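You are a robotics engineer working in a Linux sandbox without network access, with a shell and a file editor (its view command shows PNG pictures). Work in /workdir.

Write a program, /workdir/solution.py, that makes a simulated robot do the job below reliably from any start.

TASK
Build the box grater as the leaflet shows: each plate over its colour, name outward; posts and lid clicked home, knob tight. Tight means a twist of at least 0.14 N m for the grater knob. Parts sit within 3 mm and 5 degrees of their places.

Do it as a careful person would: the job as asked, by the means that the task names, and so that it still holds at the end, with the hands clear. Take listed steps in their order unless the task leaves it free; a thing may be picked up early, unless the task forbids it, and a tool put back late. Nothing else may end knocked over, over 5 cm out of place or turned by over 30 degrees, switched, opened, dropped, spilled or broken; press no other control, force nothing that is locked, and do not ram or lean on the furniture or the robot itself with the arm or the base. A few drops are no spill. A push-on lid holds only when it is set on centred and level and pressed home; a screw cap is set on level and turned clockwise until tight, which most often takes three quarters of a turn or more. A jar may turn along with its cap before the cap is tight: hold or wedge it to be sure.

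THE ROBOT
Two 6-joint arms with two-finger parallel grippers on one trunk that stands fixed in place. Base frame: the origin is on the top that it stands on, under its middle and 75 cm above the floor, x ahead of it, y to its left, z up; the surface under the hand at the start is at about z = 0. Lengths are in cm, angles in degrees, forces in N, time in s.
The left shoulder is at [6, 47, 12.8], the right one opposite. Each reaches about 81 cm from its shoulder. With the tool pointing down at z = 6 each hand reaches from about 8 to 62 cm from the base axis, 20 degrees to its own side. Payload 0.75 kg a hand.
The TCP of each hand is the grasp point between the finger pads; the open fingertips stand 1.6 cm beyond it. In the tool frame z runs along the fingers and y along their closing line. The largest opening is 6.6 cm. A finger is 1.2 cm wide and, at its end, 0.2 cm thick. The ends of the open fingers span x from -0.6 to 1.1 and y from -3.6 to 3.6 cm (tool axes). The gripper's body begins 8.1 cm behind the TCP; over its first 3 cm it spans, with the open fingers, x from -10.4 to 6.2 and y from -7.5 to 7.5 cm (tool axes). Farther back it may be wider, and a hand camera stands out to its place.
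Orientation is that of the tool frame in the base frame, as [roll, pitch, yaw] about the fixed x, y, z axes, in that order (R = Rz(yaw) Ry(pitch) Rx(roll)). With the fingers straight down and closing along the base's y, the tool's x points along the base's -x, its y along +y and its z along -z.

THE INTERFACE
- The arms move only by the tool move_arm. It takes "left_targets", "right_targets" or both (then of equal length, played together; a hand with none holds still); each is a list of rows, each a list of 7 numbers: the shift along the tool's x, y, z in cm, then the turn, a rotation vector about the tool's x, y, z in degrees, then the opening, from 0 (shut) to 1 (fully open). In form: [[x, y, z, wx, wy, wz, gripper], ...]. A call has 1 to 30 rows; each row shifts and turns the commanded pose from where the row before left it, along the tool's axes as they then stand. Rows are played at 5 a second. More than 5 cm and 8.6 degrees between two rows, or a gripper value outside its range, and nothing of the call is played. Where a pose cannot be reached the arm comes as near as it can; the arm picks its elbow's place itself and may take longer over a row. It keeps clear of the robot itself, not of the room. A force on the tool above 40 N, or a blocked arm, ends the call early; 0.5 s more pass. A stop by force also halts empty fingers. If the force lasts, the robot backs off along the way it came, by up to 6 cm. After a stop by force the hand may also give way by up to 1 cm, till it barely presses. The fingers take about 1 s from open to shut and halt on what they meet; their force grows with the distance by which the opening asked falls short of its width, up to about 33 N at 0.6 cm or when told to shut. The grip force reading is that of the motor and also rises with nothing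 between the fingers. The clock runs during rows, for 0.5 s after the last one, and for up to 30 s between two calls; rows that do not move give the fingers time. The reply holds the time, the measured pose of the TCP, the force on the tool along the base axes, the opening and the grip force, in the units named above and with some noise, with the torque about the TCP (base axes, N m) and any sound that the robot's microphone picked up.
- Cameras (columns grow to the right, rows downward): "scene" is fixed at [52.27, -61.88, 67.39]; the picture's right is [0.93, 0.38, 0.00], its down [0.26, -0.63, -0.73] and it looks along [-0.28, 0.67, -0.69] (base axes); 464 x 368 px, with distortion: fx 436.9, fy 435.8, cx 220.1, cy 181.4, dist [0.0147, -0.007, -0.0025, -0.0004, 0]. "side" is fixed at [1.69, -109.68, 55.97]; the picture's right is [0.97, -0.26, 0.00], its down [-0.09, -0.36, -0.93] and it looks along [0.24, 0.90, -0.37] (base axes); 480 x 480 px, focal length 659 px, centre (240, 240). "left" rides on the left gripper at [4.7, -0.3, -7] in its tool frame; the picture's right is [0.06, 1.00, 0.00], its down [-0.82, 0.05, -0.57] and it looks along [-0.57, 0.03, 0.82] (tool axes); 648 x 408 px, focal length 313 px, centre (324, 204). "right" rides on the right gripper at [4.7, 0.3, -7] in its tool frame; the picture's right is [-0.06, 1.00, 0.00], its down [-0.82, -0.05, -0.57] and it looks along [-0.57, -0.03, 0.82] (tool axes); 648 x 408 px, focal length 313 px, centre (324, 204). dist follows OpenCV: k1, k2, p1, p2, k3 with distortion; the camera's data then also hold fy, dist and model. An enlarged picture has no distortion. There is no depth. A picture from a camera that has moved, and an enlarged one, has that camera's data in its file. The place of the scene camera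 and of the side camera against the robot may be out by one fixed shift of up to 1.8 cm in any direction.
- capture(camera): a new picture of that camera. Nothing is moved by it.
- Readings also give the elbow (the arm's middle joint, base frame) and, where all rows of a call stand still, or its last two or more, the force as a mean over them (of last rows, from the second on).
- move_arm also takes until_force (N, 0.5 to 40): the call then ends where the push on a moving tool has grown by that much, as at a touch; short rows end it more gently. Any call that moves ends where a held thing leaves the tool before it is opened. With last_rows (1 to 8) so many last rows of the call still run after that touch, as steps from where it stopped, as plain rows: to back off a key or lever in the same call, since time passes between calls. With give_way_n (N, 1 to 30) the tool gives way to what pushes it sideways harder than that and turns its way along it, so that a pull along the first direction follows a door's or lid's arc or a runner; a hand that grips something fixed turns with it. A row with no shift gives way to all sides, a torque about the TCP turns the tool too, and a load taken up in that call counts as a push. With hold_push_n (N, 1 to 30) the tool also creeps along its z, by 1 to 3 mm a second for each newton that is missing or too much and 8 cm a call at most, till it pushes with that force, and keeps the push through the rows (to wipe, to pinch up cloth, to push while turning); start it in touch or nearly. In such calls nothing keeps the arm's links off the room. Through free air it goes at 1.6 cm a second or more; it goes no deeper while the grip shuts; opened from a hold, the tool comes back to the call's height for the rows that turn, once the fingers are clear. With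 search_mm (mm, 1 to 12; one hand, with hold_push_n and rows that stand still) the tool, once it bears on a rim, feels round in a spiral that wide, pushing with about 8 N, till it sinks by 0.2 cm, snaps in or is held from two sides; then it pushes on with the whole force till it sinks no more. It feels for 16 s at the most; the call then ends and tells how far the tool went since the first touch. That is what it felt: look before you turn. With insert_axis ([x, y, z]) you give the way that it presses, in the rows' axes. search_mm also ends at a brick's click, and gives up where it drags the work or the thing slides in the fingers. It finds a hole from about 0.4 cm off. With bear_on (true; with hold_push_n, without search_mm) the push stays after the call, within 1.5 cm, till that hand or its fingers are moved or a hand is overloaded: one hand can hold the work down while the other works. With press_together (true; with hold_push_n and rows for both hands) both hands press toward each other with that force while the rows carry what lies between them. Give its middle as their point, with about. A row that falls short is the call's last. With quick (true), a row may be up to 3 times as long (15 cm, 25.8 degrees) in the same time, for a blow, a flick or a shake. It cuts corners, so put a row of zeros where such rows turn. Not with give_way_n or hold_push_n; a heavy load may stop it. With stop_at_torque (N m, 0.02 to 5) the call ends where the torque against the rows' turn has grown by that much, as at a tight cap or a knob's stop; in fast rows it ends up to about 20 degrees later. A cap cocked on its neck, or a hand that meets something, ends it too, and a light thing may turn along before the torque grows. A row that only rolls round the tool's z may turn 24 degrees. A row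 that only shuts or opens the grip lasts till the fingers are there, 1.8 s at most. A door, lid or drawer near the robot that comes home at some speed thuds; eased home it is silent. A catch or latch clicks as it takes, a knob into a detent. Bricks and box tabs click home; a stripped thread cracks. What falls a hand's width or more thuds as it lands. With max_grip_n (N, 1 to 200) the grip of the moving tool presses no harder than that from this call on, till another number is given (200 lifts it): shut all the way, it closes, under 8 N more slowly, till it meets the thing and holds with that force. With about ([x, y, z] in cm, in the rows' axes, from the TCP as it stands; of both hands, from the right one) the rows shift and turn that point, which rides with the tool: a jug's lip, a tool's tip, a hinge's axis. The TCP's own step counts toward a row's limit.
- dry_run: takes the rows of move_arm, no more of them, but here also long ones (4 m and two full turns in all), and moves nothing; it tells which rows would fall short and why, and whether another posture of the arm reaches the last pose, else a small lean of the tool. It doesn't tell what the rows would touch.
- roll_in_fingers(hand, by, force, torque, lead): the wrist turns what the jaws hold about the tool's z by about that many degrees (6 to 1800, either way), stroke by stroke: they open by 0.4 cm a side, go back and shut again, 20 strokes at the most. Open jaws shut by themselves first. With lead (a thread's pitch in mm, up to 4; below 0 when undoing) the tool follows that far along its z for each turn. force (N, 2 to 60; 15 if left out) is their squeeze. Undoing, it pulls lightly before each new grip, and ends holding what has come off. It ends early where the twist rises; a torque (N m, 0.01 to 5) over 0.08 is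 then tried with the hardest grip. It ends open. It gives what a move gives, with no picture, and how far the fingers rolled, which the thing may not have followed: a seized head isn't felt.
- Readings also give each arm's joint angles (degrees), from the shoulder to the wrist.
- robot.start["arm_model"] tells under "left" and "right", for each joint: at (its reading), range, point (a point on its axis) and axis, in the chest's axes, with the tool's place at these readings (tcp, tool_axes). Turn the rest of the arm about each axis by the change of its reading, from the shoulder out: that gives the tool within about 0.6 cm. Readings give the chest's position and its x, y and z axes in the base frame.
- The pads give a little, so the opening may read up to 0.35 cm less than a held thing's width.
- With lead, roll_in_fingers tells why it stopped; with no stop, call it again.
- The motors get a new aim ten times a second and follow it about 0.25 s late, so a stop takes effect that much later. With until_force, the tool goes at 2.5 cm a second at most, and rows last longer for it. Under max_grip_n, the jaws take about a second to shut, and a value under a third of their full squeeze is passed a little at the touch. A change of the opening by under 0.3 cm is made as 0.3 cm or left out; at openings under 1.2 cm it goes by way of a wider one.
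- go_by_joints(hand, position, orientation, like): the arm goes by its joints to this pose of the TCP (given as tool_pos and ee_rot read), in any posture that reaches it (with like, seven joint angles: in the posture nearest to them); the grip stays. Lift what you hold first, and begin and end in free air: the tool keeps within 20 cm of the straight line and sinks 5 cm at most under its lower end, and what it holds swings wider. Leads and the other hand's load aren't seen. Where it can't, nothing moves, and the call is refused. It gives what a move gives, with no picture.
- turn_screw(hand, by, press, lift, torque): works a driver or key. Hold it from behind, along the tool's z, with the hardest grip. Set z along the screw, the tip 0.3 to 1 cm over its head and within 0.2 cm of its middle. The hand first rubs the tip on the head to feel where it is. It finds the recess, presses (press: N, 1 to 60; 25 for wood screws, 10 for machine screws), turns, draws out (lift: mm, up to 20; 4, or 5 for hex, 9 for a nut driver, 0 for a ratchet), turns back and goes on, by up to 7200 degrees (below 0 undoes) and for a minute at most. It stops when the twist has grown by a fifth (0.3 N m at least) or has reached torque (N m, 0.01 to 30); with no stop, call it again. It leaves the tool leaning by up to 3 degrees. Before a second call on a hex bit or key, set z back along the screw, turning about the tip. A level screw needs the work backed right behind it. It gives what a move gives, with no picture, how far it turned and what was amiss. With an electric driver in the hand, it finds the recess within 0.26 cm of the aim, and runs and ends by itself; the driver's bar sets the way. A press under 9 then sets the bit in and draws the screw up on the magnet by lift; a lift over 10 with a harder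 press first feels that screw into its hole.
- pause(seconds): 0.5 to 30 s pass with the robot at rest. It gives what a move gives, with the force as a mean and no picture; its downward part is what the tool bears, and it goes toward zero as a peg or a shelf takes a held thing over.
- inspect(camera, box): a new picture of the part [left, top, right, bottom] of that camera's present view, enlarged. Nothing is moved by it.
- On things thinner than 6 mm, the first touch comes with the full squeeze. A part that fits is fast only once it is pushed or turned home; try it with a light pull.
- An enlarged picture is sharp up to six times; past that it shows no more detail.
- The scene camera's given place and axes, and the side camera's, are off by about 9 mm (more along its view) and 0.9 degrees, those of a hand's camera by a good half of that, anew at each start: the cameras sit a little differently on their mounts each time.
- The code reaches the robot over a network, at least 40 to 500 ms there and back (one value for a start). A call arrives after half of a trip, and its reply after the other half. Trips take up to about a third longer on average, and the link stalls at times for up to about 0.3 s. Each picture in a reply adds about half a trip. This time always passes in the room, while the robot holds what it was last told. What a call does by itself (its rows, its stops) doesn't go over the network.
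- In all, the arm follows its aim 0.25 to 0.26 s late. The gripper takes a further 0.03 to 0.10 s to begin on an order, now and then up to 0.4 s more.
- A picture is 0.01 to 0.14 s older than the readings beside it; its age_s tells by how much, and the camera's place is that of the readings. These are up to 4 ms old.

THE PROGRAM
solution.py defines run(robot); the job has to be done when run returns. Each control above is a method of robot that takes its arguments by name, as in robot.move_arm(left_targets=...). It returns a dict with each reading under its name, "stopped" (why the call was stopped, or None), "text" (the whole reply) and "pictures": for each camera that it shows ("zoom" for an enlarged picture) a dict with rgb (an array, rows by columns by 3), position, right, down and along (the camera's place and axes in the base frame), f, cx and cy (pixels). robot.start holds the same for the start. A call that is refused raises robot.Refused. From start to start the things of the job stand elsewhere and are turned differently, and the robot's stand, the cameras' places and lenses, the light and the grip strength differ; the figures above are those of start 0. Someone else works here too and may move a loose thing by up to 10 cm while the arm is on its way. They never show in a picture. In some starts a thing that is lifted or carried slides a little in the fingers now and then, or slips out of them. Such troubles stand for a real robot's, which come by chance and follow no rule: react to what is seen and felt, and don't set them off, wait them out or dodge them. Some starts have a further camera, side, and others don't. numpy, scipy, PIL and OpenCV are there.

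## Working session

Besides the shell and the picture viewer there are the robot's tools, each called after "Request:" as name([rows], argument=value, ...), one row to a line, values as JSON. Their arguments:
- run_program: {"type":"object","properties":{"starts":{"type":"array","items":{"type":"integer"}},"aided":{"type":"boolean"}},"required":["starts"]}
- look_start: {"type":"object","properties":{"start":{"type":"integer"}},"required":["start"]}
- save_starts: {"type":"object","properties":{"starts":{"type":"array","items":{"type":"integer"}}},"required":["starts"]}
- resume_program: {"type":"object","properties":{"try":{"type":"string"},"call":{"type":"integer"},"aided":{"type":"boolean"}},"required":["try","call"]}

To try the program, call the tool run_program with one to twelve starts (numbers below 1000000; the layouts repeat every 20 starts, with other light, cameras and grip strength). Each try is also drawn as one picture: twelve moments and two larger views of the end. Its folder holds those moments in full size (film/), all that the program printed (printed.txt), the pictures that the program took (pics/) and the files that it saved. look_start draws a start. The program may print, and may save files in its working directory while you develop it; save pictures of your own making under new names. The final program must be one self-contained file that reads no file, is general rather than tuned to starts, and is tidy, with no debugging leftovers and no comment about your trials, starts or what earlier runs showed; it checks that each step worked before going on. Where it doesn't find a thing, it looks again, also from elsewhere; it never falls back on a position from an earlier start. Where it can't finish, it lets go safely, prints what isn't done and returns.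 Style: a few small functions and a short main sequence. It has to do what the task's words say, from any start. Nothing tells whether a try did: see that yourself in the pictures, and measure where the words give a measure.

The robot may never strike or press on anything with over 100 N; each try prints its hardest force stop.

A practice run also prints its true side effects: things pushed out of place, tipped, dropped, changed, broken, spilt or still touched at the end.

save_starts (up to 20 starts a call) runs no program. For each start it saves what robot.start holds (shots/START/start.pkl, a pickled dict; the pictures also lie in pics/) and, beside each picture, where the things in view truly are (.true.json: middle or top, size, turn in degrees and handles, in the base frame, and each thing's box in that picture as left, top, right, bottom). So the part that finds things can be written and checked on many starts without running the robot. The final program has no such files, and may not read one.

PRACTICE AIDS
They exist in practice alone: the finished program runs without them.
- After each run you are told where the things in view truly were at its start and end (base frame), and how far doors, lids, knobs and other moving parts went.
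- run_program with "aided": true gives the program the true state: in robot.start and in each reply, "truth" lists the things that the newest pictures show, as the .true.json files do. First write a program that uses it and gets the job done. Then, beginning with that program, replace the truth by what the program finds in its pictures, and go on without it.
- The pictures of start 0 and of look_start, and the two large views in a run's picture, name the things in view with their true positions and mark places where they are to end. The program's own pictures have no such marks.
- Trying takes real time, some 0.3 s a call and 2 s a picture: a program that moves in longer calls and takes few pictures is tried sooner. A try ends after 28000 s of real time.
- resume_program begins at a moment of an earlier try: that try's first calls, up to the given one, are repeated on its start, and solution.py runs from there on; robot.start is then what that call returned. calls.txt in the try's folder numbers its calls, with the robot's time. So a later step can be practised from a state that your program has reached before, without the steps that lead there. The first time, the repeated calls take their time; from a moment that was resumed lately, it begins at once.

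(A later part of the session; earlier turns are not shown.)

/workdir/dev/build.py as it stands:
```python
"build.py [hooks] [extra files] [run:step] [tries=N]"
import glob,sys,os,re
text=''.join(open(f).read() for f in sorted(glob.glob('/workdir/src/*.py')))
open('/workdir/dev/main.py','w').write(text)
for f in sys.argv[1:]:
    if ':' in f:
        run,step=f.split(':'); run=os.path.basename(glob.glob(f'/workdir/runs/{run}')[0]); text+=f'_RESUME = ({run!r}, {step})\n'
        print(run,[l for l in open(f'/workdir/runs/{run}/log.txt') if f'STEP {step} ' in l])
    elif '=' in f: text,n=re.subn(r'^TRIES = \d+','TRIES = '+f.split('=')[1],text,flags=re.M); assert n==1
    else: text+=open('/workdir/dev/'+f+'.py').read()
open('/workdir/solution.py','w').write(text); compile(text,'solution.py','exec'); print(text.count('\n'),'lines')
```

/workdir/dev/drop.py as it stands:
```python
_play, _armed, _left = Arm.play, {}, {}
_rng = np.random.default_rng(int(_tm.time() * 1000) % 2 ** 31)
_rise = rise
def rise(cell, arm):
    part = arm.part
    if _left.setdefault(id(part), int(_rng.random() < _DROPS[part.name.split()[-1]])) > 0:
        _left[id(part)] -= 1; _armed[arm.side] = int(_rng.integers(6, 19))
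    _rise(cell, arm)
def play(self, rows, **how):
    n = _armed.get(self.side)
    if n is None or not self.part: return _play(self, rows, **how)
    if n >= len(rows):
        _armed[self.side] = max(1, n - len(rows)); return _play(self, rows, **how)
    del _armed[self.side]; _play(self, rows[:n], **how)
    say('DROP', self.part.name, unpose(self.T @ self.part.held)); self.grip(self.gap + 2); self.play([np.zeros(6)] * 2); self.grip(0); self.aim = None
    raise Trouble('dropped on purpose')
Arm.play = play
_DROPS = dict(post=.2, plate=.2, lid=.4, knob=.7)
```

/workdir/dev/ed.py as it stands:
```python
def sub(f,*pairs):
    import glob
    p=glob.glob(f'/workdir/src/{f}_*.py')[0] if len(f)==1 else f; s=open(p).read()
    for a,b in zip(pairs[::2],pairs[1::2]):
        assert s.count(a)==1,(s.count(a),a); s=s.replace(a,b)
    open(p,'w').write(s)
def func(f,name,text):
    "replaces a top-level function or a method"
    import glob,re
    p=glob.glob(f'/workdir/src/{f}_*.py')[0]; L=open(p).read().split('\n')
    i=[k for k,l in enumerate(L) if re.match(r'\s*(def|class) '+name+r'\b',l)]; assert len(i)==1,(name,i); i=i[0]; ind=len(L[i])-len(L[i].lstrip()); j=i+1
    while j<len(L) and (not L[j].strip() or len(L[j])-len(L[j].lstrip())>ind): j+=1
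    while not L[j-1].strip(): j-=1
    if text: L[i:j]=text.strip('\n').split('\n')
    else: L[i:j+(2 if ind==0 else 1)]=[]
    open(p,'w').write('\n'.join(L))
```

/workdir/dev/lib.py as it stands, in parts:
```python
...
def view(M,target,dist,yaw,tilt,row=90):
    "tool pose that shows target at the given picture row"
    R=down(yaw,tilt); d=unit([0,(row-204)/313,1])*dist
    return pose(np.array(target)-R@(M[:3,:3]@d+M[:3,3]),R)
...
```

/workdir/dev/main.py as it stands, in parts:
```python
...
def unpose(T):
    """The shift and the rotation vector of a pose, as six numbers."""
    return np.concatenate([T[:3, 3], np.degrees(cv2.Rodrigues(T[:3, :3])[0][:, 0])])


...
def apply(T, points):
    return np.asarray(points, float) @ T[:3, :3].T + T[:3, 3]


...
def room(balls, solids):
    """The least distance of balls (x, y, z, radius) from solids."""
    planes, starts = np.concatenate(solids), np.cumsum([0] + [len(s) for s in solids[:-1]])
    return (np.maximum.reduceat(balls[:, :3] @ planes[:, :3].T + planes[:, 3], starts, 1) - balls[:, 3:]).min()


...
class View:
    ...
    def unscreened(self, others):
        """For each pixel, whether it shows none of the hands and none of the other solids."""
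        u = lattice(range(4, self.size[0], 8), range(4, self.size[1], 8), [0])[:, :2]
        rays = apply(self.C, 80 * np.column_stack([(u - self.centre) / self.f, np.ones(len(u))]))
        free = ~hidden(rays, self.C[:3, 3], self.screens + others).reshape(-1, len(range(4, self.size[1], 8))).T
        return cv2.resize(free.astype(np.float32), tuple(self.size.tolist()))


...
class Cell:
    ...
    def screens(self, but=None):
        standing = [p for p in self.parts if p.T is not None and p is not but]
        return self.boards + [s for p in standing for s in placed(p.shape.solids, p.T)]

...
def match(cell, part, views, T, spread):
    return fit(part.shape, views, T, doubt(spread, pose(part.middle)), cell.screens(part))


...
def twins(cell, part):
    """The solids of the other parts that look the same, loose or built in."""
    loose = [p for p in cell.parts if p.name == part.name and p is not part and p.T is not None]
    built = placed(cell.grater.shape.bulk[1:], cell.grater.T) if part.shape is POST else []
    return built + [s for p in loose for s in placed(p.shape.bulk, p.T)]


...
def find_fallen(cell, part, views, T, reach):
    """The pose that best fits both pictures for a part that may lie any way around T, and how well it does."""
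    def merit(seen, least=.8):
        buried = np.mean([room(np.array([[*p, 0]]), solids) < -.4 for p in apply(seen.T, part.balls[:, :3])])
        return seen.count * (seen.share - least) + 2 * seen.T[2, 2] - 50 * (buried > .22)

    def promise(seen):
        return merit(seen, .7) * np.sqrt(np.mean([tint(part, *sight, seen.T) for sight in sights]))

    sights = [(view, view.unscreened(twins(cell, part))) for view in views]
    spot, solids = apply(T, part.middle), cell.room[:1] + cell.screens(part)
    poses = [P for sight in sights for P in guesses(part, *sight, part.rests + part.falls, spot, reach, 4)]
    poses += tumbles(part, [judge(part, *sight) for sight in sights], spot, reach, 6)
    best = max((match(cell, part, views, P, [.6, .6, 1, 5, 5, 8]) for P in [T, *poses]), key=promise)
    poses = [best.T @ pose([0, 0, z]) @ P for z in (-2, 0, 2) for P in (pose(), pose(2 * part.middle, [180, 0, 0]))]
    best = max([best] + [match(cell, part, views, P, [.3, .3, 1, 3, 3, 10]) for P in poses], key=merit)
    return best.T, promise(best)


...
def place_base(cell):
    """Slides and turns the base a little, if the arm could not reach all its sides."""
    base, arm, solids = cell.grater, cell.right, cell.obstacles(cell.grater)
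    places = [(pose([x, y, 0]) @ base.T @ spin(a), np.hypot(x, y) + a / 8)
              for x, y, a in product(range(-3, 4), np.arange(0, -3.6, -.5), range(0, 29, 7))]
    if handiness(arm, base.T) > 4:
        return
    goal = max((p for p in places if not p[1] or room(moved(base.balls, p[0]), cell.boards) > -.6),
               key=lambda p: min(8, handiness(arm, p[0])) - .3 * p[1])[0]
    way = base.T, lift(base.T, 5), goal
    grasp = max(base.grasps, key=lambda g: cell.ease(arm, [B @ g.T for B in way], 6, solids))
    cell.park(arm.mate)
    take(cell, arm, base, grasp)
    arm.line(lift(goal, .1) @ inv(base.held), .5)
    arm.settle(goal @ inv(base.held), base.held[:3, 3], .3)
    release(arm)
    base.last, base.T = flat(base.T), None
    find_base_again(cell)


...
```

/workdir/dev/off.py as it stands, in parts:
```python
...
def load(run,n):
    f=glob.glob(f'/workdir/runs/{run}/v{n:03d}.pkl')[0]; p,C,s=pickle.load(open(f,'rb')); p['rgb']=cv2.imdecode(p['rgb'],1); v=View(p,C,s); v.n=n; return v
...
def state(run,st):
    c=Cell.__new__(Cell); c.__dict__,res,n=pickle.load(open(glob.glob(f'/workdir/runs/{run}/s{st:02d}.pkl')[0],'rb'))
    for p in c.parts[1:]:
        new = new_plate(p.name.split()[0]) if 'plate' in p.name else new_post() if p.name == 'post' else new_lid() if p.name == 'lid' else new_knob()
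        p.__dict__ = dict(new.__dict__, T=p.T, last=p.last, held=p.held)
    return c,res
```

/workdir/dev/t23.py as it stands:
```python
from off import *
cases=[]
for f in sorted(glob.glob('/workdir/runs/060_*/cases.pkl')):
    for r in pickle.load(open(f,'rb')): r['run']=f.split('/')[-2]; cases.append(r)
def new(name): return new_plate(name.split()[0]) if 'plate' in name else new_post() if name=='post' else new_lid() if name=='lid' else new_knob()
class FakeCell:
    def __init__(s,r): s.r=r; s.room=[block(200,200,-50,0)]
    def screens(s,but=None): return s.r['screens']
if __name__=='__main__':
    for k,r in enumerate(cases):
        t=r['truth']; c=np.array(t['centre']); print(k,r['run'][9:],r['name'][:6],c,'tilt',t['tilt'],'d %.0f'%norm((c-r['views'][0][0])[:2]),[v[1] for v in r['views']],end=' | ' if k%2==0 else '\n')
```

```bash
cd /workdir/dev; cat > e63.py <<'E'
from ed import *
sub('e','''    sights = [(view, view.unscreened(twins(cell, part))) for view in views]
    spot, solids = apply(T, part.middle), cell.room[:1] + cell.screens(part)
''','''    sights = [(view, view.unscreened(twins(cell, part))) for view in views]
    spot, solids = apply(T, part.middle), cell.room[:1] + cell.screens(part)
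    stayed = match(cell, part, views, part.last, [.5, .5, .8, 1, 1, 1.5])
    if stayed.share > .88 and promise(stayed) > 9:
        return stayed.T, promise(stayed)
''')
sub('f','''product(range(-3, 4), np.arange(0, -3.6, -.5), range(0, 29, 7))]''','''product(range(-3, 4), np.arange(0, -3.1, -.5), range(0, 29, 7)) if np.hypot(x, y) < 4]''')
E
python3 e63.py; cd ..; python3 dev/build.py; awk 'length>120' src/*.py; cd dev; cat > t28.py <<'E'
from t23 import *
import main,re
# false accepts of the shortcut on fallen parts
for k,r in enumerate(cases):
    part=new(r['name']); cell=FakeCell(r); views=[load(r['run'],n) for n in r['views'][0][1]]
    f=match(cell,part,views,r['last'],[.5,.5,.8,1,1,1.5]); c=apply(f.T,[0,0,dict(post=8,plate=6.5,lid=2.15,knob=1.9)[r['name'].split()[-1]]])
    if f.share>.75 or r['truth']['tilt']<8: print(k,r['name'],r['truth']['tilt'],'share %.2f n %d err %.1f'%(f.share,f.count,norm(c-r['truth']['centre'])))
for run,step,ns in (('061_start108',4,(25,26)),('061_start108',4,(27,28)),('061_start116',6,(42,43)),('061_start116',6,(44,45)),('061_start117',6,(49,50))):
    cell,res=state(run,step); part=res[2][0][step-4]; part=min((p for p in cell.parts if p.name=='post'),key=lambda p:norm(p.T-part.T))
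    f=match(cell,part,[load(run,n) for n in ns],part.T,[.5,.5,.8,1,1,1.5]); print(run,ns,f.share,f.count,unpose(inv(part.T)@f.T))
E
python3 t28.py
```

```text
1481 lines
2 knob 0 share 0.27 n 96 err 31.5
4 yellow plate 5 share 0.92 n 106 err 0.2
5 lid 0 share 0.96 n 142 err 0.3
10 lid 0 share 0.57 n 97 err 2.1
11 knob 0 share 0.95 n 88 err 0.9
14 post 90 share 0.95 n 152 err 9.7
17 knob 0 share 0.96 n 98 err 0.6
23 orange plate 1 share 0.95 n 108 err 0.1
24 lid 1 share 0.61 n 76 err 2.7
27 orange plate 5 share 0.72 n 109 err 0.6
30 lid 0 share 0.98 n 144 err 0.4
31 knob 0 share 0.96 n 97 err 0.4
061_start108 (25, 26) 0.9931506849315068 146 [-0.01 -0.02 -0.1   0.06 -0.27 -0.43]
061_start108 (27, 28) 0.9539473684210527 152 [-0.03  0.05 -0.06 -0.07 -0.31 -1.24]
061_start116 (42, 43) 0.972972972972973 148 [ 0.06  0.02 -0.05 -0.16 -0.22  0.1 ]
061_start116 (44, 45) 0.9276315789473685 152 [-0.03  0.06 -0.05  0.14 -0.12 -1.36]
061_start117 (49, 50) 0.9407894736842105 152 [-0.06  0.1   0.03  0.03 -0.14 -1.46]
```

```bash
cd /workdir; sed -i "s/_DROPS = dict(post=.2, plate=.2, lid=.4, knob=.7)/_DROPS = dict(post=.25, plate=.25, lid=.15, knob=.2)/" dev/drop.py; python3 dev/build.py hooks drop
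```

```text
1620 lines
```

Request:
run_program(starts=[139,121,122,123,124,125,126,127,128,129,130,131])

```text
start 139: the program ran to its end; ended at 1367 s after 500 calls; force stops 5, the hardest at 48 N; side effects: none; picture: runs/062_start139/film.png
truly, at the start (base frame, cm): grater base middle [31.0, -2.0, 1.5], turned -90.0 degrees; coarse grating plate middle [38.7, -20.4, 7.3], turned -92.0 degrees; medium grating plate middle [26.7, -19.9, 7.3], turned -92.0 degrees; fine grating plate middle [44.7, -20.6, 7.3], turned -92.0 degrees; zest grating plate middle [32.7, -20.1, 7.3], turned -92.0 degrees; grooved post middle [43.0, 27.1, 8.8], turned -90.0 degrees; grooved post middle [43.0, 22.1, 8.8], turned -90.0 degrees; grooved post middle [43.0, 17.1, 8.8], turned -90.0 degrees; grooved post middle [43.0, 12.1, 8.8], turned -90.0 degrees; grater lid middle [29.6, 20.7, 3.0], turned 113.0 degrees; grater knob middle [41.9, 39.2, 1.9], turned 23.0 degrees; grater frame board middle [34.5, 19.6, 1.4], turned -90.0 degrees; grater plate board middle [35.8, -24.3, 1.4], turned -92.0 degrees; grater leaflet middle [61.7, 5.0, 13.3], turned -92.0 degrees; checked towel middle [64.1, 45.4, 1.9], its own corners [[60.2, 55.6, 0.1], [54.8, 46.1, 0.1], [71.9, 40.1, 1.0], [72.2, 43.5, 0.1]], 22% lying open
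truly, at the end (base frame, cm): grater base middle [34.7, 1.1, 1.5], turned -136.0 degrees; coarse grating plate middle [38.5, -20.4, 7.3], turned -92.0 degrees; medium grating plate middle [32.3, -0.8, 5.4], turned 132.0 degrees; fine grating plate middle [37.9, -2.2, 9.5], turned 44.0 degrees; zest grating plate middle [32.6, -20.1, 7.3], turned -92.0 degrees; grooved post middle [28.4, 1.2, 9.4], turned -136.0 degrees; grooved post middle [34.6, -5.3, 9.4], turned -136.0 degrees; grooved post middle [34.8, 7.4, 9.4], turned -137.0 degrees; grooved post middle [41.1, 1.0, 9.4], turned -135.0 degrees; grater lid middle [30.5, 24.1, 3.0], turned 108.0 degrees; grater knob middle [41.9, 39.2, 1.9], turned 23.0 degrees; grater plate board middle [35.8, -24.3, 1.4], turned -92.0 degrees; grater frame board middle [35.4, 22.8, 1.4], turned -95.0 degrees
[129 283s] TROUBLE install post Trouble('dropped on purpose')
[139 306s] TROUBLE install post Trouble('the post is not over its place')
[148 325s] TROUBLE install post Trouble('the post is not over its place')
[157 344s] TROUBLE install post Trouble('the post is not over its place')
[163 358s] TROUBLE install post Trouble('the base is not where it was')
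[176 398s] TROUBLE install post Trouble('the post is not over its place')
[206 455s] TROUBLE install post Trouble('dropped on purpose')
[254 588s] TROUBLE install blue plate Trouble('dropped on purpose')
[281 664s] TROUBLE install blue plate Trouble('the fingers missed the blue plate')
[365 862s] TROUBLE install orange plate Trouble('dropped on purpose')
[382 922s] TROUBLE install orange plate Trouble('the fingers missed the orange plate')
[398 994s] TROUBLE install orange plate Trouble('the orange plate has been pushed into the open')
[425 1107s] TROUBLE install orange plate Trouble('stopped in row 6 (left hand): the force on the tool passed its limit at 42 N (the readings are from after the stop); the commanded pose is now the meas
[430 1116s] TROUBLE install orange plate Trouble('the orange plate is not where it was')
[446 1177s] TROUBLE install orange plate Trouble('the fingers missed the orange plate')
[477 1324s] TROUBLE install orange plate Trouble('stopped in row 3 (left hand): the force on the tool passed its limit at 46 N (the readings are from after the stop); the commanded pose is now the meas
[483 1336s] TROUBLE install orange plate Trouble('stopped in row 3 (left hand): the force on the tool passed its limit at 47 N (the readings are from after the stop); the commanded pose is now the meas
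[489 1346s] TROUBLE install orange plate Trouble('stopped in row 4 (left hand): the force on the tool passed its limit at 48 N (the readings are from after the stop); the commanded pose is now the meas
[496 1359s] TROUBLE install orange plate Trouble('stopped in row 5 (left hand): the force on the tool passed its limit at 43 N (the readings are from after the stop); the commanded pose is now the meas
Stopped: stopped in row 5 (left hand): the force on the tool passed its limit at 43 N (the readings are from after the stop); the commanded pose is now the measured one. Not done: lid, knob, yellow plate, red plate, orange plate
[500 1367s] END real 2393 cpu 408

start 121: the program ran to its end; ended at 1168 s after 490 calls; force stops 0; side effects: none; picture: runs/062_start121/film.png
truly, at the start (base frame, cm): grater base middle [31.0, -12.0, 1.5], turned -90.0 degrees; coarse grating plate middle [38.5, -30.5, 7.3], turned -92.0 degrees; medium grating plate middle [26.5, -30.0, 7.3], turned -92.0 degrees; fine grating plate middle [44.5, -30.7, 7.3], turned -92.0 degrees; zest grating plate middle [32.5, -30.2, 7.3], turned -92.0 degrees; grooved post middle [43.0, 17.1, 8.8], turned -90.0 degrees; grooved post middle [43.0, 12.1, 8.8], turned -90.0 degrees; grooved post middle [43.0, 7.1, 8.8], turned -90.0 degrees; grooved post middle [43.0, 2.1, 8.8], turned -90.0 degrees; grater lid middle [31.3, 15.0, 3.0], turned -171.0 degrees; grater knob middle [43.7, 29.5, 1.9], turned -2.0 degrees; grater frame board middle [34.5, 9.6, 1.4], turned -90.0 degrees; grater plate board middle [35.6, -34.4, 1.4], turned -92.0 degrees; grater leaflet middle [61.6, -14.1, 13.3], turned -89.0 degrees; checked towel middle [64.1, 35.4, 1.9], its own corners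 [[60.2, 45.6, 0.1], [54.8, 36.1, 0.1], [71.9, 30.1, 1.0], [72.2, 33.5, 0.1]], 22% lying open
truly, at the end (base frame, cm): grater base middle [31.4, -11.9, 1.5], turned -89.0 degrees; coarse grating plate middle [26.9, -12.0, 9.5], turned -89.0 degrees; medium grating plate middle [31.5, -16.5, 9.5], turned 1.0 degrees; fine grating plate middle [35.9, -11.9, 9.5], turned 91.0 degrees; zest grating plate middle [31.3, -7.4, 9.5], turned -179.0 degrees; grooved post middle [27.0, -16.5, 9.4], turned -89.0 degrees; grooved post middle [36.0, -16.3, 9.4], turned 91.0 degrees; grooved post middle [26.8, -7.5, 9.4], turned -89.0 degrees; grooved post middle [35.8, -7.3, 9.4], turned -89.0 degrees; grater lid middle [31.4, -11.9, 18.8], turned -89.0 degrees; grater knob middle [31.4, -11.9, 21.7], turned -142.0 degrees; grater plate board middle [35.6, -34.4, 1.4], turned -92.0 degrees; grater frame board middle [34.5, 9.6, 1.4], turned -90.0 degrees; grater leaflet middle [61.6, -14.1, 13.3], turned -89.0 degrees; checked towel middle [64.1, 35.4, 1.9], its own corners [[60.2, 45.6, 0.1], [54.8, 36.1, 0.1], [71.9, 30.1, 1.0], [72.2, 33.5, 0.1]], 22% lying open
[88 212s] TROUBLE install post Trouble('dropped on purpose')
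[98 236s] TROUBLE install post Trouble('the post is not over its place')
[204 474s] TROUBLE install blue plate Trouble('dropped on purpose')
[258 622s] TROUBLE install orange plate Trouble('dropped on purpose')
[379 902s] TROUBLE install knob Trouble('the knob is not where it was')
The grater is built.
[490 1168s] END real 1919 cpu 124

start 122: the program ran to its end; ended at 1240 s after 533 calls; force stops 0; side effects: none; picture: runs/062_start122/film.png
truly, at the start (base frame, cm): grater base middle [26.0, -7.0, 1.5], turned -90.0 degrees; coarse grating plate middle [32.5, -26.5, 7.3], turned -87.0 degrees; medium grating plate middle [20.6, -27.2, 7.3], turned -87.0 degrees; fine grating plate middle [38.5, -26.2, 7.3], turned -87.0 degrees; zest grating plate middle [26.6, -26.8, 7.3], turned -87.0 degrees; grooved post middle [38.0, 22.1, 8.8], turned -90.0 degrees; grooved post middle [38.0, 17.1, 8.8], turned -90.0 degrees; grooved post middle [38.0, 12.1, 8.8], turned -90.0 degrees; grooved post middle [38.0, 7.1, 8.8], turned -90.0 degrees; grater lid middle [24.5, 10.6, 3.0], turned -90.0 degrees; grater knob middle [11.6, 32.8, 1.9], turned -150.0 degrees; grater frame board middle [29.5, 14.6, 1.4], turned -90.0 degrees; grater plate board middle [30.0, -30.7, 1.4], turned -87.0 degrees; grater leaflet middle [56.5, -4.1, 13.3], turned -89.0 degrees; checked towel middle [59.1, 40.4, 1.9], its own corners [[55.2, 50.6, 0.1], [49.9, 41.1, 0.1], [66.9, 35.1, 1.0], [67.2, 38.5, 0.1]], 22% lying open
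truly, at the end (base frame, cm): grater base middle [27.1, -8.2, 1.5], turned -96.0 degrees; coarse grating plate middle [22.6, -7.8, 9.5], turned -95.0 degrees; medium grating plate middle [26.6, -12.6, 9.5], turned -5.0 degrees; fine grating plate middle [31.5, -8.6, 9.5], turned 85.0 degrees; zest grating plate middle [27.6, -3.7, 9.5], turned 175.0 degrees; grooved post middle [22.1, -12.2, 9.4], turned -6.0 degrees; grooved post middle [31.1, -13.1, 9.4], turned 175.0 degrees; grooved post middle [23.0, -3.3, 9.4], turned -95.0 degrees; grooved post middle [32.0, -4.2, 9.4], turned -96.0 degrees; grater lid middle [27.1, -8.2, 18.8], turned -5.0 degrees; grater knob middle [27.1, -8.2, 21.7], turned 40.0 degrees; grater plate board middle [30.0, -30.7, 1.4], turned -87.0 degrees; grater frame board middle [29.5, 14.6, 1.4], turned -90.0 degrees; checked towel middle [59.1, 40.4, 1.9], its own corners [[55.2, 50.6, 0.1], [49.9, 41.1, 0.1], [66.9, 35.1, 1.0], [67.2, 38.5, 0.1]], 22% lying open; grater leaflet middle [56.5, -4.1, 13.3], turned -89.0 degrees
[80 190s] TROUBLE install post Trouble('dropped on purpose')
[127 330s] TROUBLE install post Trouble('dropped on purpose')
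[385 900s] TROUBLE install knob Trouble('dropped on purpose')
[399 941s] TROUBLE install knob Trouble('the knob is not where it was')
The grater is built.
[533 1240s] END real 2128 cpu 183

start 123: the program ran to its end; ended at 429 s after 191 calls; force stops 0; side effects: none; picture: runs/062_start123/film.png
truly, at the start (base frame, cm): grater base middle [31.0, -7.0, 1.5], turned -90.0 degrees; coarse grating plate middle [39.7, -25.8, 7.3], turned -90.0 degrees; medium grating plate middle [27.7, -25.8, 7.3], turned -90.0 degrees; fine grating plate middle [45.7, -25.8, 7.3], turned -90.0 degrees; zest grating plate middle [33.7, -25.8, 7.3], turned -90.0 degrees; grooved post middle [43.0, 22.1, 8.8], turned -90.0 degrees; grooved post middle [43.0, 17.1, 8.8], turned -90.0 degrees; grooved post middle [43.0, 12.1, 8.8], turned -90.0 degrees; grooved post middle [43.0, 7.1, 8.8], turned -90.0 degrees; grater lid middle [29.5, 10.6, 3.0], turned -90.0 degrees; grater knob middle [42.9, 33.5, 1.9], turned 43.0 degrees; grater frame board middle [34.5, 14.6, 1.4], turned -90.0 degrees; grater plate board middle [36.9, -29.8, 1.4], turned -90.0 degrees; grater leaflet middle [61.6, -9.2, 13.3], turned -89.0 degrees
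truly, at the end (base frame, cm): grater base middle [32.4, -6.3, 1.5], turned -91.0 degrees; coarse grating plate middle [39.7, -25.8, 7.3], turned -90.0 degrees; medium grating plate middle [27.7, -25.8, 7.3], turned -90.0 degrees; fine grating plate middle [45.7, -25.8, 7.3], turned -90.0 degrees; zest grating plate middle [33.7, -25.8, 7.3], turned -90.0 degrees; grooved post middle [27.8, -10.7, 9.4], turned -91.0 degrees; grooved post middle [43.0, 17.1, 8.8], turned -90.0 degrees; grooved post middle [43.0, 12.1, 8.8], turned -90.0 degrees; grooved post middle [43.0, 7.1, 8.8], turned -90.0 degrees; grater lid middle [29.5, 10.6, 3.0], turned -90.0 degrees; grater knob middle [42.9, 33.5, 1.9], turned 43.0 degrees; grater plate board middle [36.9, -29.8, 1.4], turned -90.0 degrees; grater frame board middle [34.5, 14.6, 1.4], turned -90.0 degrees; checked towel middle [64.1, 40.4, 1.9], its own corners [[60.2, 50.6, 0.1], [54.8, 41.1, 0.1], [71.9, 35.1, 1.0], [72.2, 38.5, 0.1]], 22% lying open; grater leaflet middle [61.6, -9.2, 13.3], turned -89.0 degrees
[64 151s] TROUBLE install post Trouble('dropped on purpose')
[74 179s] TROUBLE install post Trouble('the post is not over its place')
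[83 201s] TROUBLE install post Trouble('the post is not over its place')
[92 222s] TROUBLE install post Trouble('the post is not over its place')
[100 242s] TROUBLE install post Trouble('the post is not over its place')
[117 280s] TROUBLE install post Trouble('the post does not go in')
[154 358s] TROUBLE install post Trouble('the post does not click')
[166 380s] TROUBLE install post Trouble('the post does not click')
[177 399s] TROUBLE install post Trouble('the post does not click')
[188 419s] TROUBLE install post Trouble('the post does not click')
Stopped: the post does not click. Not done: post, post, post, post, lid, knob, blue plate, yellow plate, red plate, orange plate
[191 429s] END real 758 cpu 54

start 124: the program ran to its end; ended at 1734 s after 544 calls; force stops 0; side effects: none; picture: runs/062_start124/film.png
truly, at the start (base frame, cm): grater base middle [31.8, -5.8, 1.5], turned -88.0 degrees; coarse grating plate middle [37.9, -26.2, 7.3], turned -93.0 degrees; medium grating plate middle [25.9, -25.6, 7.3], turned -93.0 degrees; fine grating plate middle [43.9, -26.4, 7.3], turned -93.0 degrees; zest grating plate middle [31.9, -25.9, 7.3], turned -93.0 degrees; grooved post middle [42.7, 22.3, 8.8], turned -89.0 degrees; grooved post middle [42.7, 17.3, 8.8], turned -89.0 degrees; grooved post middle [42.8, 12.3, 8.8], turned -89.0 degrees; grooved post middle [42.8, 7.3, 8.8], turned -89.0 degrees; grater lid middle [29.3, 10.6, 3.0], turned -89.0 degrees; grater knob middle [40.4, 34.8, 1.9], turned 104.0 degrees; grater frame board middle [34.3, 14.7, 1.4], turned -89.0 degrees; grater plate board middle [35.0, -30.0, 1.4], turned -93.0 degrees; grater leaflet middle [61.7, -10.6, 13.3], turned -92.0 degrees
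truly, at the end (base frame, cm): grater base middle [32.7, -4.5, 1.5], turned -84.0 degrees; coarse grating plate middle [38.0, -20.9, 7.3], turned -95.0 degrees; medium grating plate middle [33.3, -9.0, 9.5], turned 6.0 degrees; fine grating plate middle [37.1, -4.0, 9.5], turned 96.0 degrees; zest grating plate middle [17.0, -5.3, 0.4], turned 62.0 degrees; grooved post middle [28.7, -9.5, 9.4], turned -84.0 degrees; grooved post middle [37.7, -8.5, 9.4], turned -173.0 degrees; grooved post middle [27.7, -0.6, 9.4], turned -83.0 degrees; grooved post middle [36.7, 0.4, 9.4], turned -84.0 degrees; grater lid middle [29.4, 10.7, 3.0], turned -89.0 degrees; grater knob middle [40.4, 34.8, 1.9], turned 104.0 degrees; grater plate board middle [35.1, -24.7, 1.4], turned -95.0 degrees; grater frame board middle [34.4, 14.8, 1.4], turned -89.0 degrees; grater leaflet middle [61.7, -10.6, 13.3], turned -92.0 degrees; checked towel middle [64.1, 40.4, 1.9], its own corners [[60.2, 50.6, 0.1], [54.8, 41.1, 0.1], [71.9, 35.1, 1.0], [72.2, 38.5, 0.1]], 22% lying open
[102 229s] TROUBLE install post Trouble('dropped on purpose')
[184 436s] TROUBLE install post Trouble('dropped on purpose')
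[274 999s] TROUBLE install post Trouble('the post has been pushed into the open')
[288 1067s] TROUBLE install post Trouble('the post is not where it was')
[313 1164s] TROUBLE install post Trouble('the post is not over its place')
[324 1190s] TROUBLE install post Trouble('the post does not go in')
[332 1209s] TROUBLE install post Trouble('the post is not over its place')
[352 1254s] TROUBLE install blue plate Trouble('the blue plate is not where it was')
[398 1381s] TROUBLE install orange plate Trouble('the orange plate is not where it was')
[435 1488s] TROUBLE install yellow plate Trouble('the yellow plate is not where it was')
[454 1552s] TROUBLE install yellow plate Trouble('dropped on purpose')
[477 1630s] TROUBLE install yellow plate Trouble('the yellow plate is not where it was')
[487 1643s] TROUBLE install yellow plate Trouble('the fingers missed the yellow plate')
[499 1665s] TROUBLE install yellow plate Trouble('the fingers missed the yellow plate')
[510 1680s] TROUBLE install yellow plate Trouble('the fingers missed the yellow plate')
[518 1691s] TROUBLE install yellow plate Trouble('the yellow plate is not where it was')
[524 1698s] TROUBLE install yellow plate Trouble('the yellow plate is not where it was')
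[530 1705s] TROUBLE install yellow plate Trouble('the yellow plate is not where it was')
[536 1711s] TROUBLE install yellow plate Trouble('the yellow plate is not where it was')
Stopped: the yellow plate is not where it was. Not done: lid, knob, yellow plate, red plate
[544 1734s] END real 3118 cpu 700

start 125: the program ran to its end; ended at 633 s after 224 calls; force stops 0; side effects: none; picture: runs/062_start125/film.png
truly, at the start (base frame, cm): grater base middle [31.0, -7.0, 1.5], turned -90.0 degrees; coarse grating plate middle [37.2, -24.6, 7.3], turned -90.0 degrees; medium grating plate middle [25.2, -24.6, 7.3], turned -90.0 degrees; fine grating plate middle [43.2, -24.6, 7.3], turned -90.0 degrees; zest grating plate middle [31.2, -24.6, 7.3], turned -90.0 degrees; grooved post middle [41.8, 21.6, 8.8], turned -88.0 degrees; grooved post middle [41.9, 16.6, 8.8], turned -88.0 degrees; grooved post middle [42.1, 11.6, 8.8], turned -88.0 degrees; grooved post middle [42.2, 6.6, 8.8], turned -88.0 degrees; grater lid middle [28.3, 19.4, 3.0], turned 126.0 degrees; grater knob middle [43.6, 34.0, 1.9], turned 34.0 degrees; grater frame board middle [33.5, 13.9, 1.4], turned -88.0 degrees; grater plate board middle [34.5, -28.6, 1.4], turned -90.0 degrees; grater leaflet middle [61.5, -1.4, 13.3], turned -90.0 degrees
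truly, at the end (base frame, cm): grater base middle [30.6, -8.8, 1.5], turned -95.0 degrees; coarse grating plate middle [37.2, -24.6, 7.3], turned -90.0 degrees; medium grating plate middle [25.2, -24.6, 7.3], turned -90.0 degrees; fine grating plate middle [43.2, -24.6, 7.3], turned -90.0 degrees; zest grating plate middle [31.2, -24.6, 7.3], turned -90.0 degrees; grooved post middle [25.7, -12.9, 9.4], turned -95.0 degrees; grooved post middle [18.5, -6.2, 8.0], turned -95.0 degrees; grooved post middle [36.2, 7.3, 8.8], turned -95.0 degrees; grooved post middle [35.8, 2.3, 8.8], turned -95.0 degrees; grater lid middle [23.4, 15.6, 3.0], turned 119.0 degrees; grater knob middle [43.6, 34.0, 1.9], turned 34.0 degrees; grater plate board middle [34.5, -28.6, 1.4], turned -90.0 degrees; grater frame board middle [27.9, 10.5, 1.4], turned -95.0 degrees; checked towel middle [64.1, 40.4, 1.9], its own corners [[60.2, 50.6, 0.1], [54.8, 41.1, 0.1], [71.9, 35.1, 1.0], [72.2, 38.5, 0.1]], 22% lying open
[64 160s] TROUBLE install post Trouble('dropped on purpose')
[124 343s] TROUBLE install post Trouble('the post is not where it was')
[144 425s] TROUBLE install post Trouble('stopped in row 8 (left hand): the arm was blocked (hand on something outside); the commanded pose is now the measured one')
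[154 449s] TROUBLE install post Trouble('the post is not over its place')
[163 472s] TROUBLE install post Trouble('the post is not over its place')
[172 495s] TROUBLE install post Trouble('the post is not over its place')
[181 518s] TROUBLE install post Trouble('the post is not over its place')
[190 541s] TROUBLE install post Trouble('the post is not over its place')
[199 565s] TROUBLE install post Trouble('the post is not over its place')
[208 588s] TROUBLE install post Trouble('the post is not over its place')
[217 611s] TROUBLE install post Trouble('the post is not over its place')
Stopped: the post is not over its place. Not done: post, post, post, lid, knob, blue plate, yellow plate, red plate, orange plate
[224 633s] END real 1138 cpu 134

start 126: the program ran to its end; ended at 957 s after 448 calls; force stops 0; side effects: none; picture: runs/062_start126/film.png
truly, at the start (base frame, cm): grater base middle [33.4, -6.2, 1.5], turned -89.0 degrees; coarse grating plate middle [37.2, -24.6, 7.3], turned -90.0 degrees; medium grating plate middle [25.2, -24.6, 7.3], turned -90.0 degrees; fine grating plate middle [43.2, -24.6, 7.3], turned -90.0 degrees; zest grating plate middle [31.2, -24.6, 7.3], turned -90.0 degrees; grooved post middle [43.5, 22.5, 8.8], turned -90.0 degrees; grooved post middle [43.6, 17.5, 8.8], turned -90.0 degrees; grooved post middle [43.6, 12.5, 8.8], turned -90.0 degrees; grooved post middle [43.6, 7.5, 8.8], turned -90.0 degrees; grater lid middle [30.1, 10.9, 3.0], turned -90.0 degrees; grater knob middle [37.6, 26.2, 2.7], turned -7.0 degrees; grater frame board middle [35.1, 14.9, 1.4], turned -90.0 degrees; grater plate board middle [34.5, -28.6, 1.4], turned -90.0 degrees; grater leaflet middle [63.1, -3.8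, 13.3], turned -90.0 degrees
truly, at the end (base frame, cm): grater base middle [32.3, -8.5, 1.5], turned -92.0 degrees; coarse grating plate middle [27.9, -8.2, 9.5], turned -92.0 degrees; medium grating plate middle [32.2, -13.0, 9.5], turned -2.0 degrees; fine grating plate middle [36.9, -8.6, 9.5], turned 88.0 degrees; zest grating plate middle [32.5, -4.0, 9.5], turned 178.0 degrees; grooved post middle [27.7, -12.8, 9.4], turned -92.0 degrees; grooved post middle [36.7, -13.1, 9.4], turned -92.0 degrees; grooved post middle [28.0, -3.8, 9.4], turned 178.0 degrees; grooved post middle [37.0, -4.1, 9.4], turned -92.0 degrees; grater lid middle [32.3, -8.5, 18.8], turned -2.0 degrees; grater knob middle [32.3, -8.5, 21.7], turned 37.0 degrees; grater plate board middle [34.5, -28.6, 1.4], turned -90.0 degrees; grater frame board middle [35.1, 14.9, 1.4], turned -90.0 degrees; checked towel middle [64.1, 40.4, 1.9], its own corners [[60.2, 50.6, 0.1], [54.9, 41.1, 0.1], [71.9, 35.1, 1.0], [72.2, 38.5, 0.1]], 22% lying open
[129 277s] TROUBLE install post Trouble('dropped on purpose')
The grater is built.
[448 957s] END real 1743 cpu 104

start 127: the program ran to its end; ended at 1108 s after 506 calls; force stops 0; side effects: none; picture: runs/062_start127/film.png
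truly, at the start (base frame, cm): grater base middle [31.0, -7.0, 1.5], turned -90.0 degrees; coarse grating plate middle [37.4, -25.5, 7.3], turned -89.0 degrees; medium grating plate middle [25.4, -25.8, 7.3], turned -89.0 degrees; fine grating plate middle [43.4, -25.4, 7.3], turned -89.0 degrees; zest grating plate middle [31.4, -25.7, 7.3], turned -89.0 degrees; grooved post middle [43.0, 22.1, 8.8], turned -90.0 degrees; grooved post middle [43.0, 17.1, 8.8], turned -90.0 degrees; grooved post middle [43.0, 12.1, 8.8], turned -90.0 degrees; grooved post middle [43.0, 7.1, 8.8], turned -90.0 degrees; grater lid middle [29.5, 10.6, 3.0], turned -90.0 degrees; grater knob middle [26.5, 30.7, 1.9], turned -87.0 degrees; grater frame board middle [34.5, 14.6, 1.4], turned -90.0 degrees; grater plate board middle [34.7, -29.6, 1.4], turned -89.0 degrees; grater leaflet middle [62.2, -16.9, 13.3], turned -87.0 degrees
truly, at the end (base frame, cm): grater base middle [31.2, -7.0, 1.5], turned -92.0 degrees; coarse grating plate middle [26.7, -6.9, 9.5], turned -92.0 degrees; medium grating plate middle [31.1, -11.5, 9.5], turned -2.0 degrees; fine grating plate middle [35.7, -7.2, 9.5], turned 88.0 degrees; zest grating plate middle [31.4, -2.4, 9.5], turned 178.0 degrees; grooved post middle [26.5, -11.3, 9.4], turned -92.0 degrees; grooved post middle [35.5, -11.7, 9.4], turned -92.0 degrees; grooved post middle [26.9, -2.3, 9.4], turned -92.0 degrees; grooved post middle [35.9, -2.7, 9.4], turned -92.0 degrees; grater lid middle [31.2, -7.0, 18.8], turned -93.0 degrees; grater knob middle [31.2, -7.0, 21.7], turned -31.0 degrees; grater plate board middle [34.7, -29.6, 1.4], turned -89.0 degrees; grater frame board middle [34.5, 14.6, 1.4], turned -90.0 degrees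; grater leaflet middle [62.2, -16.9, 13.3], turned -87.0 degrees; checked towel middle [64.1, 40.4, 1.9], its own corners [[60.2, 50.6, 0.1], [54.8, 41.1, 0.1], [71.9, 35.1, 1.0], [72.2, 38.5, 0.1]], 22% lying open
[89 201s] TROUBLE install post Trouble('dropped on purpose')
[99 225s] TROUBLE install post Trouble('the post is not over its place')
[107 242s] TROUBLE install post Trouble('the post is not over its place')
[182 394s] TROUBLE install blue plate Trouble('dropped on purpose')
[235 521s] TROUBLE install orange plate Trouble('dropped on purpose')
[322 728s] TROUBLE install yellow plate Trouble('the plate sticks')
The grater is built.
[506 1108s] END real 1958 cpu 119

start 128: the program ran to its end; ended at 1037 s after 426 calls; force stops 0; side effects: none; picture: runs/062_start128/film.png
truly, at the start (base frame, cm): grater base middle [31.0, -12.0, 1.5], turned -90.0 degrees; coarse grating plate middle [39.1, -31.0, 7.3], turned -90.0 degrees; medium grating plate middle [27.1, -30.9, 7.3], turned -90.0 degrees; fine grating plate middle [45.1, -31.0, 7.3], turned -90.0 degrees; zest grating plate middle [33.1, -31.0, 7.3], turned -90.0 degrees; grooved post middle [41.9, 16.2, 8.8], turned -91.0 degrees; grooved post middle [41.8, 11.2, 8.8], turned -91.0 degrees; grooved post middle [41.7, 6.2, 8.8], turned -91.0 degrees; grooved post middle [41.6, 1.2, 8.8], turned -91.0 degrees; grater lid middle [25.8, 22.0, 2.8], turned -119.0 degrees; grater knob middle [44.4, 28.1, 1.9], turned -26.0 degrees; grater frame board middle [33.3, 8.8, 1.4], turned -91.0 degrees; grater plate board middle [36.4, -35.0, 1.4], turned -90.0 degrees; grater leaflet middle [62.0, -12.9, 13.3], turned -89.0 degrees
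truly, at the end (base frame, cm): grater base middle [30.9, -11.7, 1.5], turned -93.0 degrees; coarse grating plate middle [26.4, -11.5, 9.5], turned -92.0 degrees; medium grating plate middle [30.7, -16.2, 9.5], turned -2.0 degrees; fine grating plate middle [35.4, -11.9, 9.5], turned 88.0 degrees; zest grating plate middle [31.1, -7.3, 9.5], turned 178.0 degrees; grooved post middle [26.2, -16.0, 9.4], turned -93.0 degrees; grooved post middle [35.2, -16.4, 9.4], turned -93.0 degrees; grooved post middle [26.6, -7.0, 9.4], turned -92.0 degrees; grooved post middle [35.6, -7.4, 9.4], turned -93.0 degrees; grater lid middle [30.9, -11.7, 18.8], turned -92.0 degrees; grater knob middle [30.9, -11.7, 21.7], turned -149.0 degrees; grater plate board middle [36.4, -35.0, 1.4], turned -90.0 degrees; grater frame board middle [33.3, 8.8, 1.4], turned -91.0 degrees; grater leaflet middle [62.0, -12.9, 13.3], turned -89.0 degrees; checked towel middle [64.1, 35.4, 1.9], its own corners [[60.2, 45.6, 0.1], [54.9, 36.1, 0.1], [71.9, 30.1, 1.0], [72.2, 33.5, 0.1]], 22% lying open
[62 161s] TROUBLE install post Trouble('dropped on purpose')
[229 566s] TROUBLE install yellow plate Trouble('dropped on purpose')
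The grater is built.
[426 1037s] END real 1742 cpu 61

start 129: the program ran to its end; ended at 891 s after 418 calls; force stops 1, the hardest at 40 N; side effects: none; picture: runs/062_start129/film.png
truly, at the start (base frame, cm): grater base middle [26.0, -12.0, 1.5], turned -90.0 degrees; coarse grating plate middle [32.2, -29.6, 7.3], turned -90.0 degrees; medium grating plate middle [20.2, -29.6, 7.3], turned -90.0 degrees; fine grating plate middle [38.2, -29.6, 7.3], turned -90.0 degrees; zest grating plate middle [26.2, -29.6, 7.3], turned -90.0 degrees; grooved post middle [36.6, 16.4, 8.8], turned -94.0 degrees; grooved post middle [36.3, 11.5, 8.8], turned -94.0 degrees; grooved post middle [36.0, 6.5, 8.8], turned -94.0 degrees; grooved post middle [35.6, 1.5, 8.8], turned -94.0 degrees; grater lid middle [16.4, 17.5, 2.8], turned -108.0 degrees; grater knob middle [27.8, 15.5, 2.7], turned -9.0 degrees; grater plate board middle [29.5, -33.6, 1.4], turned -90.0 degrees; grater frame board middle [27.6, 9.5, 1.4], turned -94.0 degrees; grater leaflet middle [56.6, -22.3, 13.3], turned -93.0 degrees
truly, at the end (base frame, cm): grater base middle [25.8, -11.8, 1.5], turned -92.0 degrees; coarse grating plate middle [21.3, -11.7, 9.5], turned -92.0 degrees; medium grating plate middle [25.7, -16.3, 9.5], turned -1.0 degrees; fine grating plate middle [30.3, -12.0, 9.5], turned 88.0 degrees; zest grating plate middle [25.9, -7.3, 9.5], turned 179.0 degrees; grooved post middle [21.2, -16.2, 9.4], turned -91.0 degrees; grooved post middle [30.2, -16.4, 9.4], turned -91.0 degrees; grooved post middle [21.4, -7.2, 9.4], turned -91.0 degrees; grooved post middle [30.4, -7.4, 9.4], turned -91.0 degrees; grater lid middle [25.8, -11.8, 18.8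], turned -2.0 degrees; grater knob middle [25.8, -11.8, 21.7], turned 51.0 degrees; grater plate board middle [29.5, -33.6, 1.4], turned -90.0 degrees; grater leaflet middle [56.6, -22.3, 13.3], turned -93.0 degrees; grater frame board middle [27.6, 9.5, 1.4], turned -94.0 degrees; checked towel middle [59.1, 35.4, 1.9], its own corners [[55.2, 45.6, 0.1], [49.9, 36.1, 0.1], [66.9, 30.1, 1.0], [67.2, 33.5, 0.1]], 22% lying open
[280 609s] TROUBLE install lid Trouble('stopped in row 1 (left hand): the force on the tool passed its limit at 40 N (the readings are from after the stop); the commanded pose is now the meas
The grater is built.
[418 891s] END real 1679 cpu 59

start 130: the program ran to its end; ended at 476 s after 212 calls; force stops 0; side effects: none; picture: runs/062_start130/film.png
truly, at the start (base frame, cm): grater base middle [26.0, -12.0, 1.5], turned -90.0 degrees; coarse grating plate middle [32.5, -30.5, 7.3], turned -87.0 degrees; medium grating plate middle [20.5, -31.1, 7.3], turned -87.0 degrees; fine grating plate middle [38.5, -30.2, 7.3], turned -87.0 degrees; zest grating plate middle [26.5, -30.8, 7.3], turned -87.0 degrees; grooved post middle [36.6, 17.5, 8.8], turned -86.0 degrees; grooved post middle [36.9, 12.5, 8.8], turned -86.0 degrees; grooved post middle [37.2, 7.5, 8.8], turned -86.0 degrees; grooved post middle [37.5, 2.5, 8.8], turned -86.0 degrees; grater lid middle [16.8, 21.2, 2.7], turned -33.0 degrees; grater knob middle [28.6, 16.9, 2.7], turned 44.0 degrees; grater frame board middle [28.6, 9.5, 1.4], turned -86.0 degrees; grater plate board middle [30.0, -34.6, 1.4], turned -87.0 degrees; grater leaflet middle [56.2, -10.6, 13.3], turned -92.0 degrees; checked towel middle [59.1, 35.4, 1.9], its own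 corners [[55.2, 45.6, 0.1], [49.8, 36.1, 0.1], [66.9, 30.1, 1.0], [67.2, 33.5, 0.1]], 22% lying open
truly, at the end (base frame, cm): grater base middle [25.8, -12.0, 1.5], turned -89.0 degrees; coarse grating plate middle [32.5, -30.5, 7.3], turned -87.0 degrees; medium grating plate middle [20.5, -31.1, 7.3], turned -87.0 degrees; fine grating plate middle [38.5, -30.2, 7.3], turned -87.0 degrees; zest grating plate middle [26.5, -30.8, 7.3], turned -87.0 degrees; grooved post middle [21.3, -16.5, 9.4], turned -89.0 degrees; grooved post middle [30.3, -16.4, 9.4], turned -89.0 degrees; grooved post middle [27.5, 31.0, 8.0], turned -88.0 degrees; grooved post middle [37.5, 2.5, 8.8], turned -86.0 degrees; grater lid middle [16.8, 21.2, 2.7], turned -33.0 degrees; grater knob middle [28.6, 16.9, 2.7], turned 44.0 degrees; grater plate board middle [30.0, -34.6, 1.4], turned -87.0 degrees; grater frame board middle [28.6, 9.5, 1.4], turned -86.0 degrees; grater leaflet middle [56.2, -10.6, 13.3], turned -92.0 degrees; checked towel middle [59.1, 35.4, 1.9], its own corners [[55.2, 45.6, 0.1], [49.8, 36.1, 0.1], [66.9, 30.1, 1.0], [67.2, 33.5, 0.1]], 22% lying open
[111 248s] TROUBLE install post Trouble('dropped on purpose')
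[121 271s] TROUBLE install post Trouble('the post is not over its place')
[130 290s] TROUBLE install post Trouble('the post is not over its place')
[139 311s] TROUBLE install post Trouble('the post is not over its place')
[147 328s] TROUBLE install post Trouble('the post is not over its place')
[155 347s] TROUBLE install post Trouble('the post is not over its place')
[172 385s] TROUBLE install post Trouble('the post does not go in')
[180 404s] TROUBLE install post Trouble('the post is not over its place')
[188 421s] TROUBLE install post Trouble('the post is not over its place')
[205 455s] TROUBLE install post Trouble('the post does not go in')
Stopped: the post does not go in. Not done: post, post, lid, knob, blue plate, yellow plate, red plate, orange plate
[212 476s] END real 891 cpu 58

start 131: the program ran to its end; ended at 726 s after 272 calls; force stops 0; side effects: none; picture: runs/062_start131/film.png
truly, at the start (base frame, cm): grater base middle [31.0, -12.0, 1.5], turned -90.0 degrees; coarse grating plate middle [38.7, -30.4, 7.3], turned -93.0 degrees; medium grating plate middle [26.7, -29.8, 7.3], turned -93.0 degrees; fine grating plate middle [44.7, -30.7, 7.3], turned -93.0 degrees; zest grating plate middle [32.7, -30.1, 7.3], turned -93.0 degrees; grooved post middle [44.5, 16.5, 8.8], turned -89.0 degrees; grooved post middle [44.6, 11.5, 8.8], turned -89.0 degrees; grooved post middle [44.7, 6.5, 8.8], turned -89.0 degrees; grooved post middle [44.8, 1.5, 8.8], turned -89.0 degrees; grater lid middle [23.8, 12.8, 3.0], turned 66.0 degrees; grater knob middle [37.5, 15.7, 2.7], turned 137.0 degrees; grater frame board middle [36.2, 8.8, 1.4], turned -89.0 degrees; grater plate board middle [35.7, -34.3, 1.4], turned -93.0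 degrees; grater leaflet middle [61.8, -14.2, 13.3], turned -93.0 degrees
truly, at the end (base frame, cm): grater base middle [31.1, -11.6, 1.5], turned -88.0 degrees; coarse grating plate middle [38.7, -30.4, 7.3], turned -93.0 degrees; medium grating plate middle [26.4, -29.9, 7.3], turned -93.0 degrees; fine grating plate middle [44.7, -30.7, 7.3], turned -93.0 degrees; zest grating plate middle [32.7, -30.1, 7.3], turned -93.0 degrees; grooved post middle [26.7, -16.3, 9.4], turned 92.0 degrees; grooved post middle [35.7, -16.0, 9.4], turned -88.0 degrees; grooved post middle [52.9, 9.4, 2.4], turned -85.0 degrees; grooved post middle [44.8, 1.5, 8.8], turned -89.0 degrees; grater lid middle [23.7, 12.8, 3.0], turned 66.0 degrees; grater knob middle [37.5, 15.8, 2.7], turned 137.0 degrees; grater plate board middle [35.7, -34.3, 1.4], turned -93.0 degrees; grater frame board middle [36.1, 8.8, 1.4], turned -89.0 degrees; grater leaflet middle [61.8, -14.2, 13.3], turned -93.0 degrees; checked towel middle [64.1, 35.4, 1.9], its own corners [[60.2, 45.6, 0.1], [54.9, 36.1, 0.1], [71.9, 30.1, 1.0], [72.2, 33.5, 0.1]], 22% lying open
[68 170s] TROUBLE install post Trouble('the post is not over its place')
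[86 249s] TROUBLE install post Trouble('stopped in row 8 (right hand): the held thing left the tool; the commanded pose is now the measured one')
[110 332s] TROUBLE install post Trouble('the fingers missed the post')
[192 533s] TROUBLE install post Trouble('dropped on purpose')
[206 601s] TROUBLE install post Trouble('no hand can take the post')
[215 620s] TROUBLE install post Trouble('no hand can take the post')
[223 634s] TROUBLE install post Trouble('no hand can take the post')
[231 649s] TROUBLE install post Trouble('no hand can take the post')
[239 664s] TROUBLE install post Trouble('no hand can take the post')
[247 678s] TROUBLE install post Trouble('no hand can take the post')
[255 693s] TROUBLE install post Trouble('no hand can take the post')
[263 707s] TROUBLE install post Trouble('no hand can take the post')
[271 722s] TROUBLE install post Trouble('no hand can take the post')
Stopped: no hand can take the post. Not done: post, post, lid, knob, blue plate, yellow plate, red plate, orange plate
[272 726s] END real 1191 cpu 191
```

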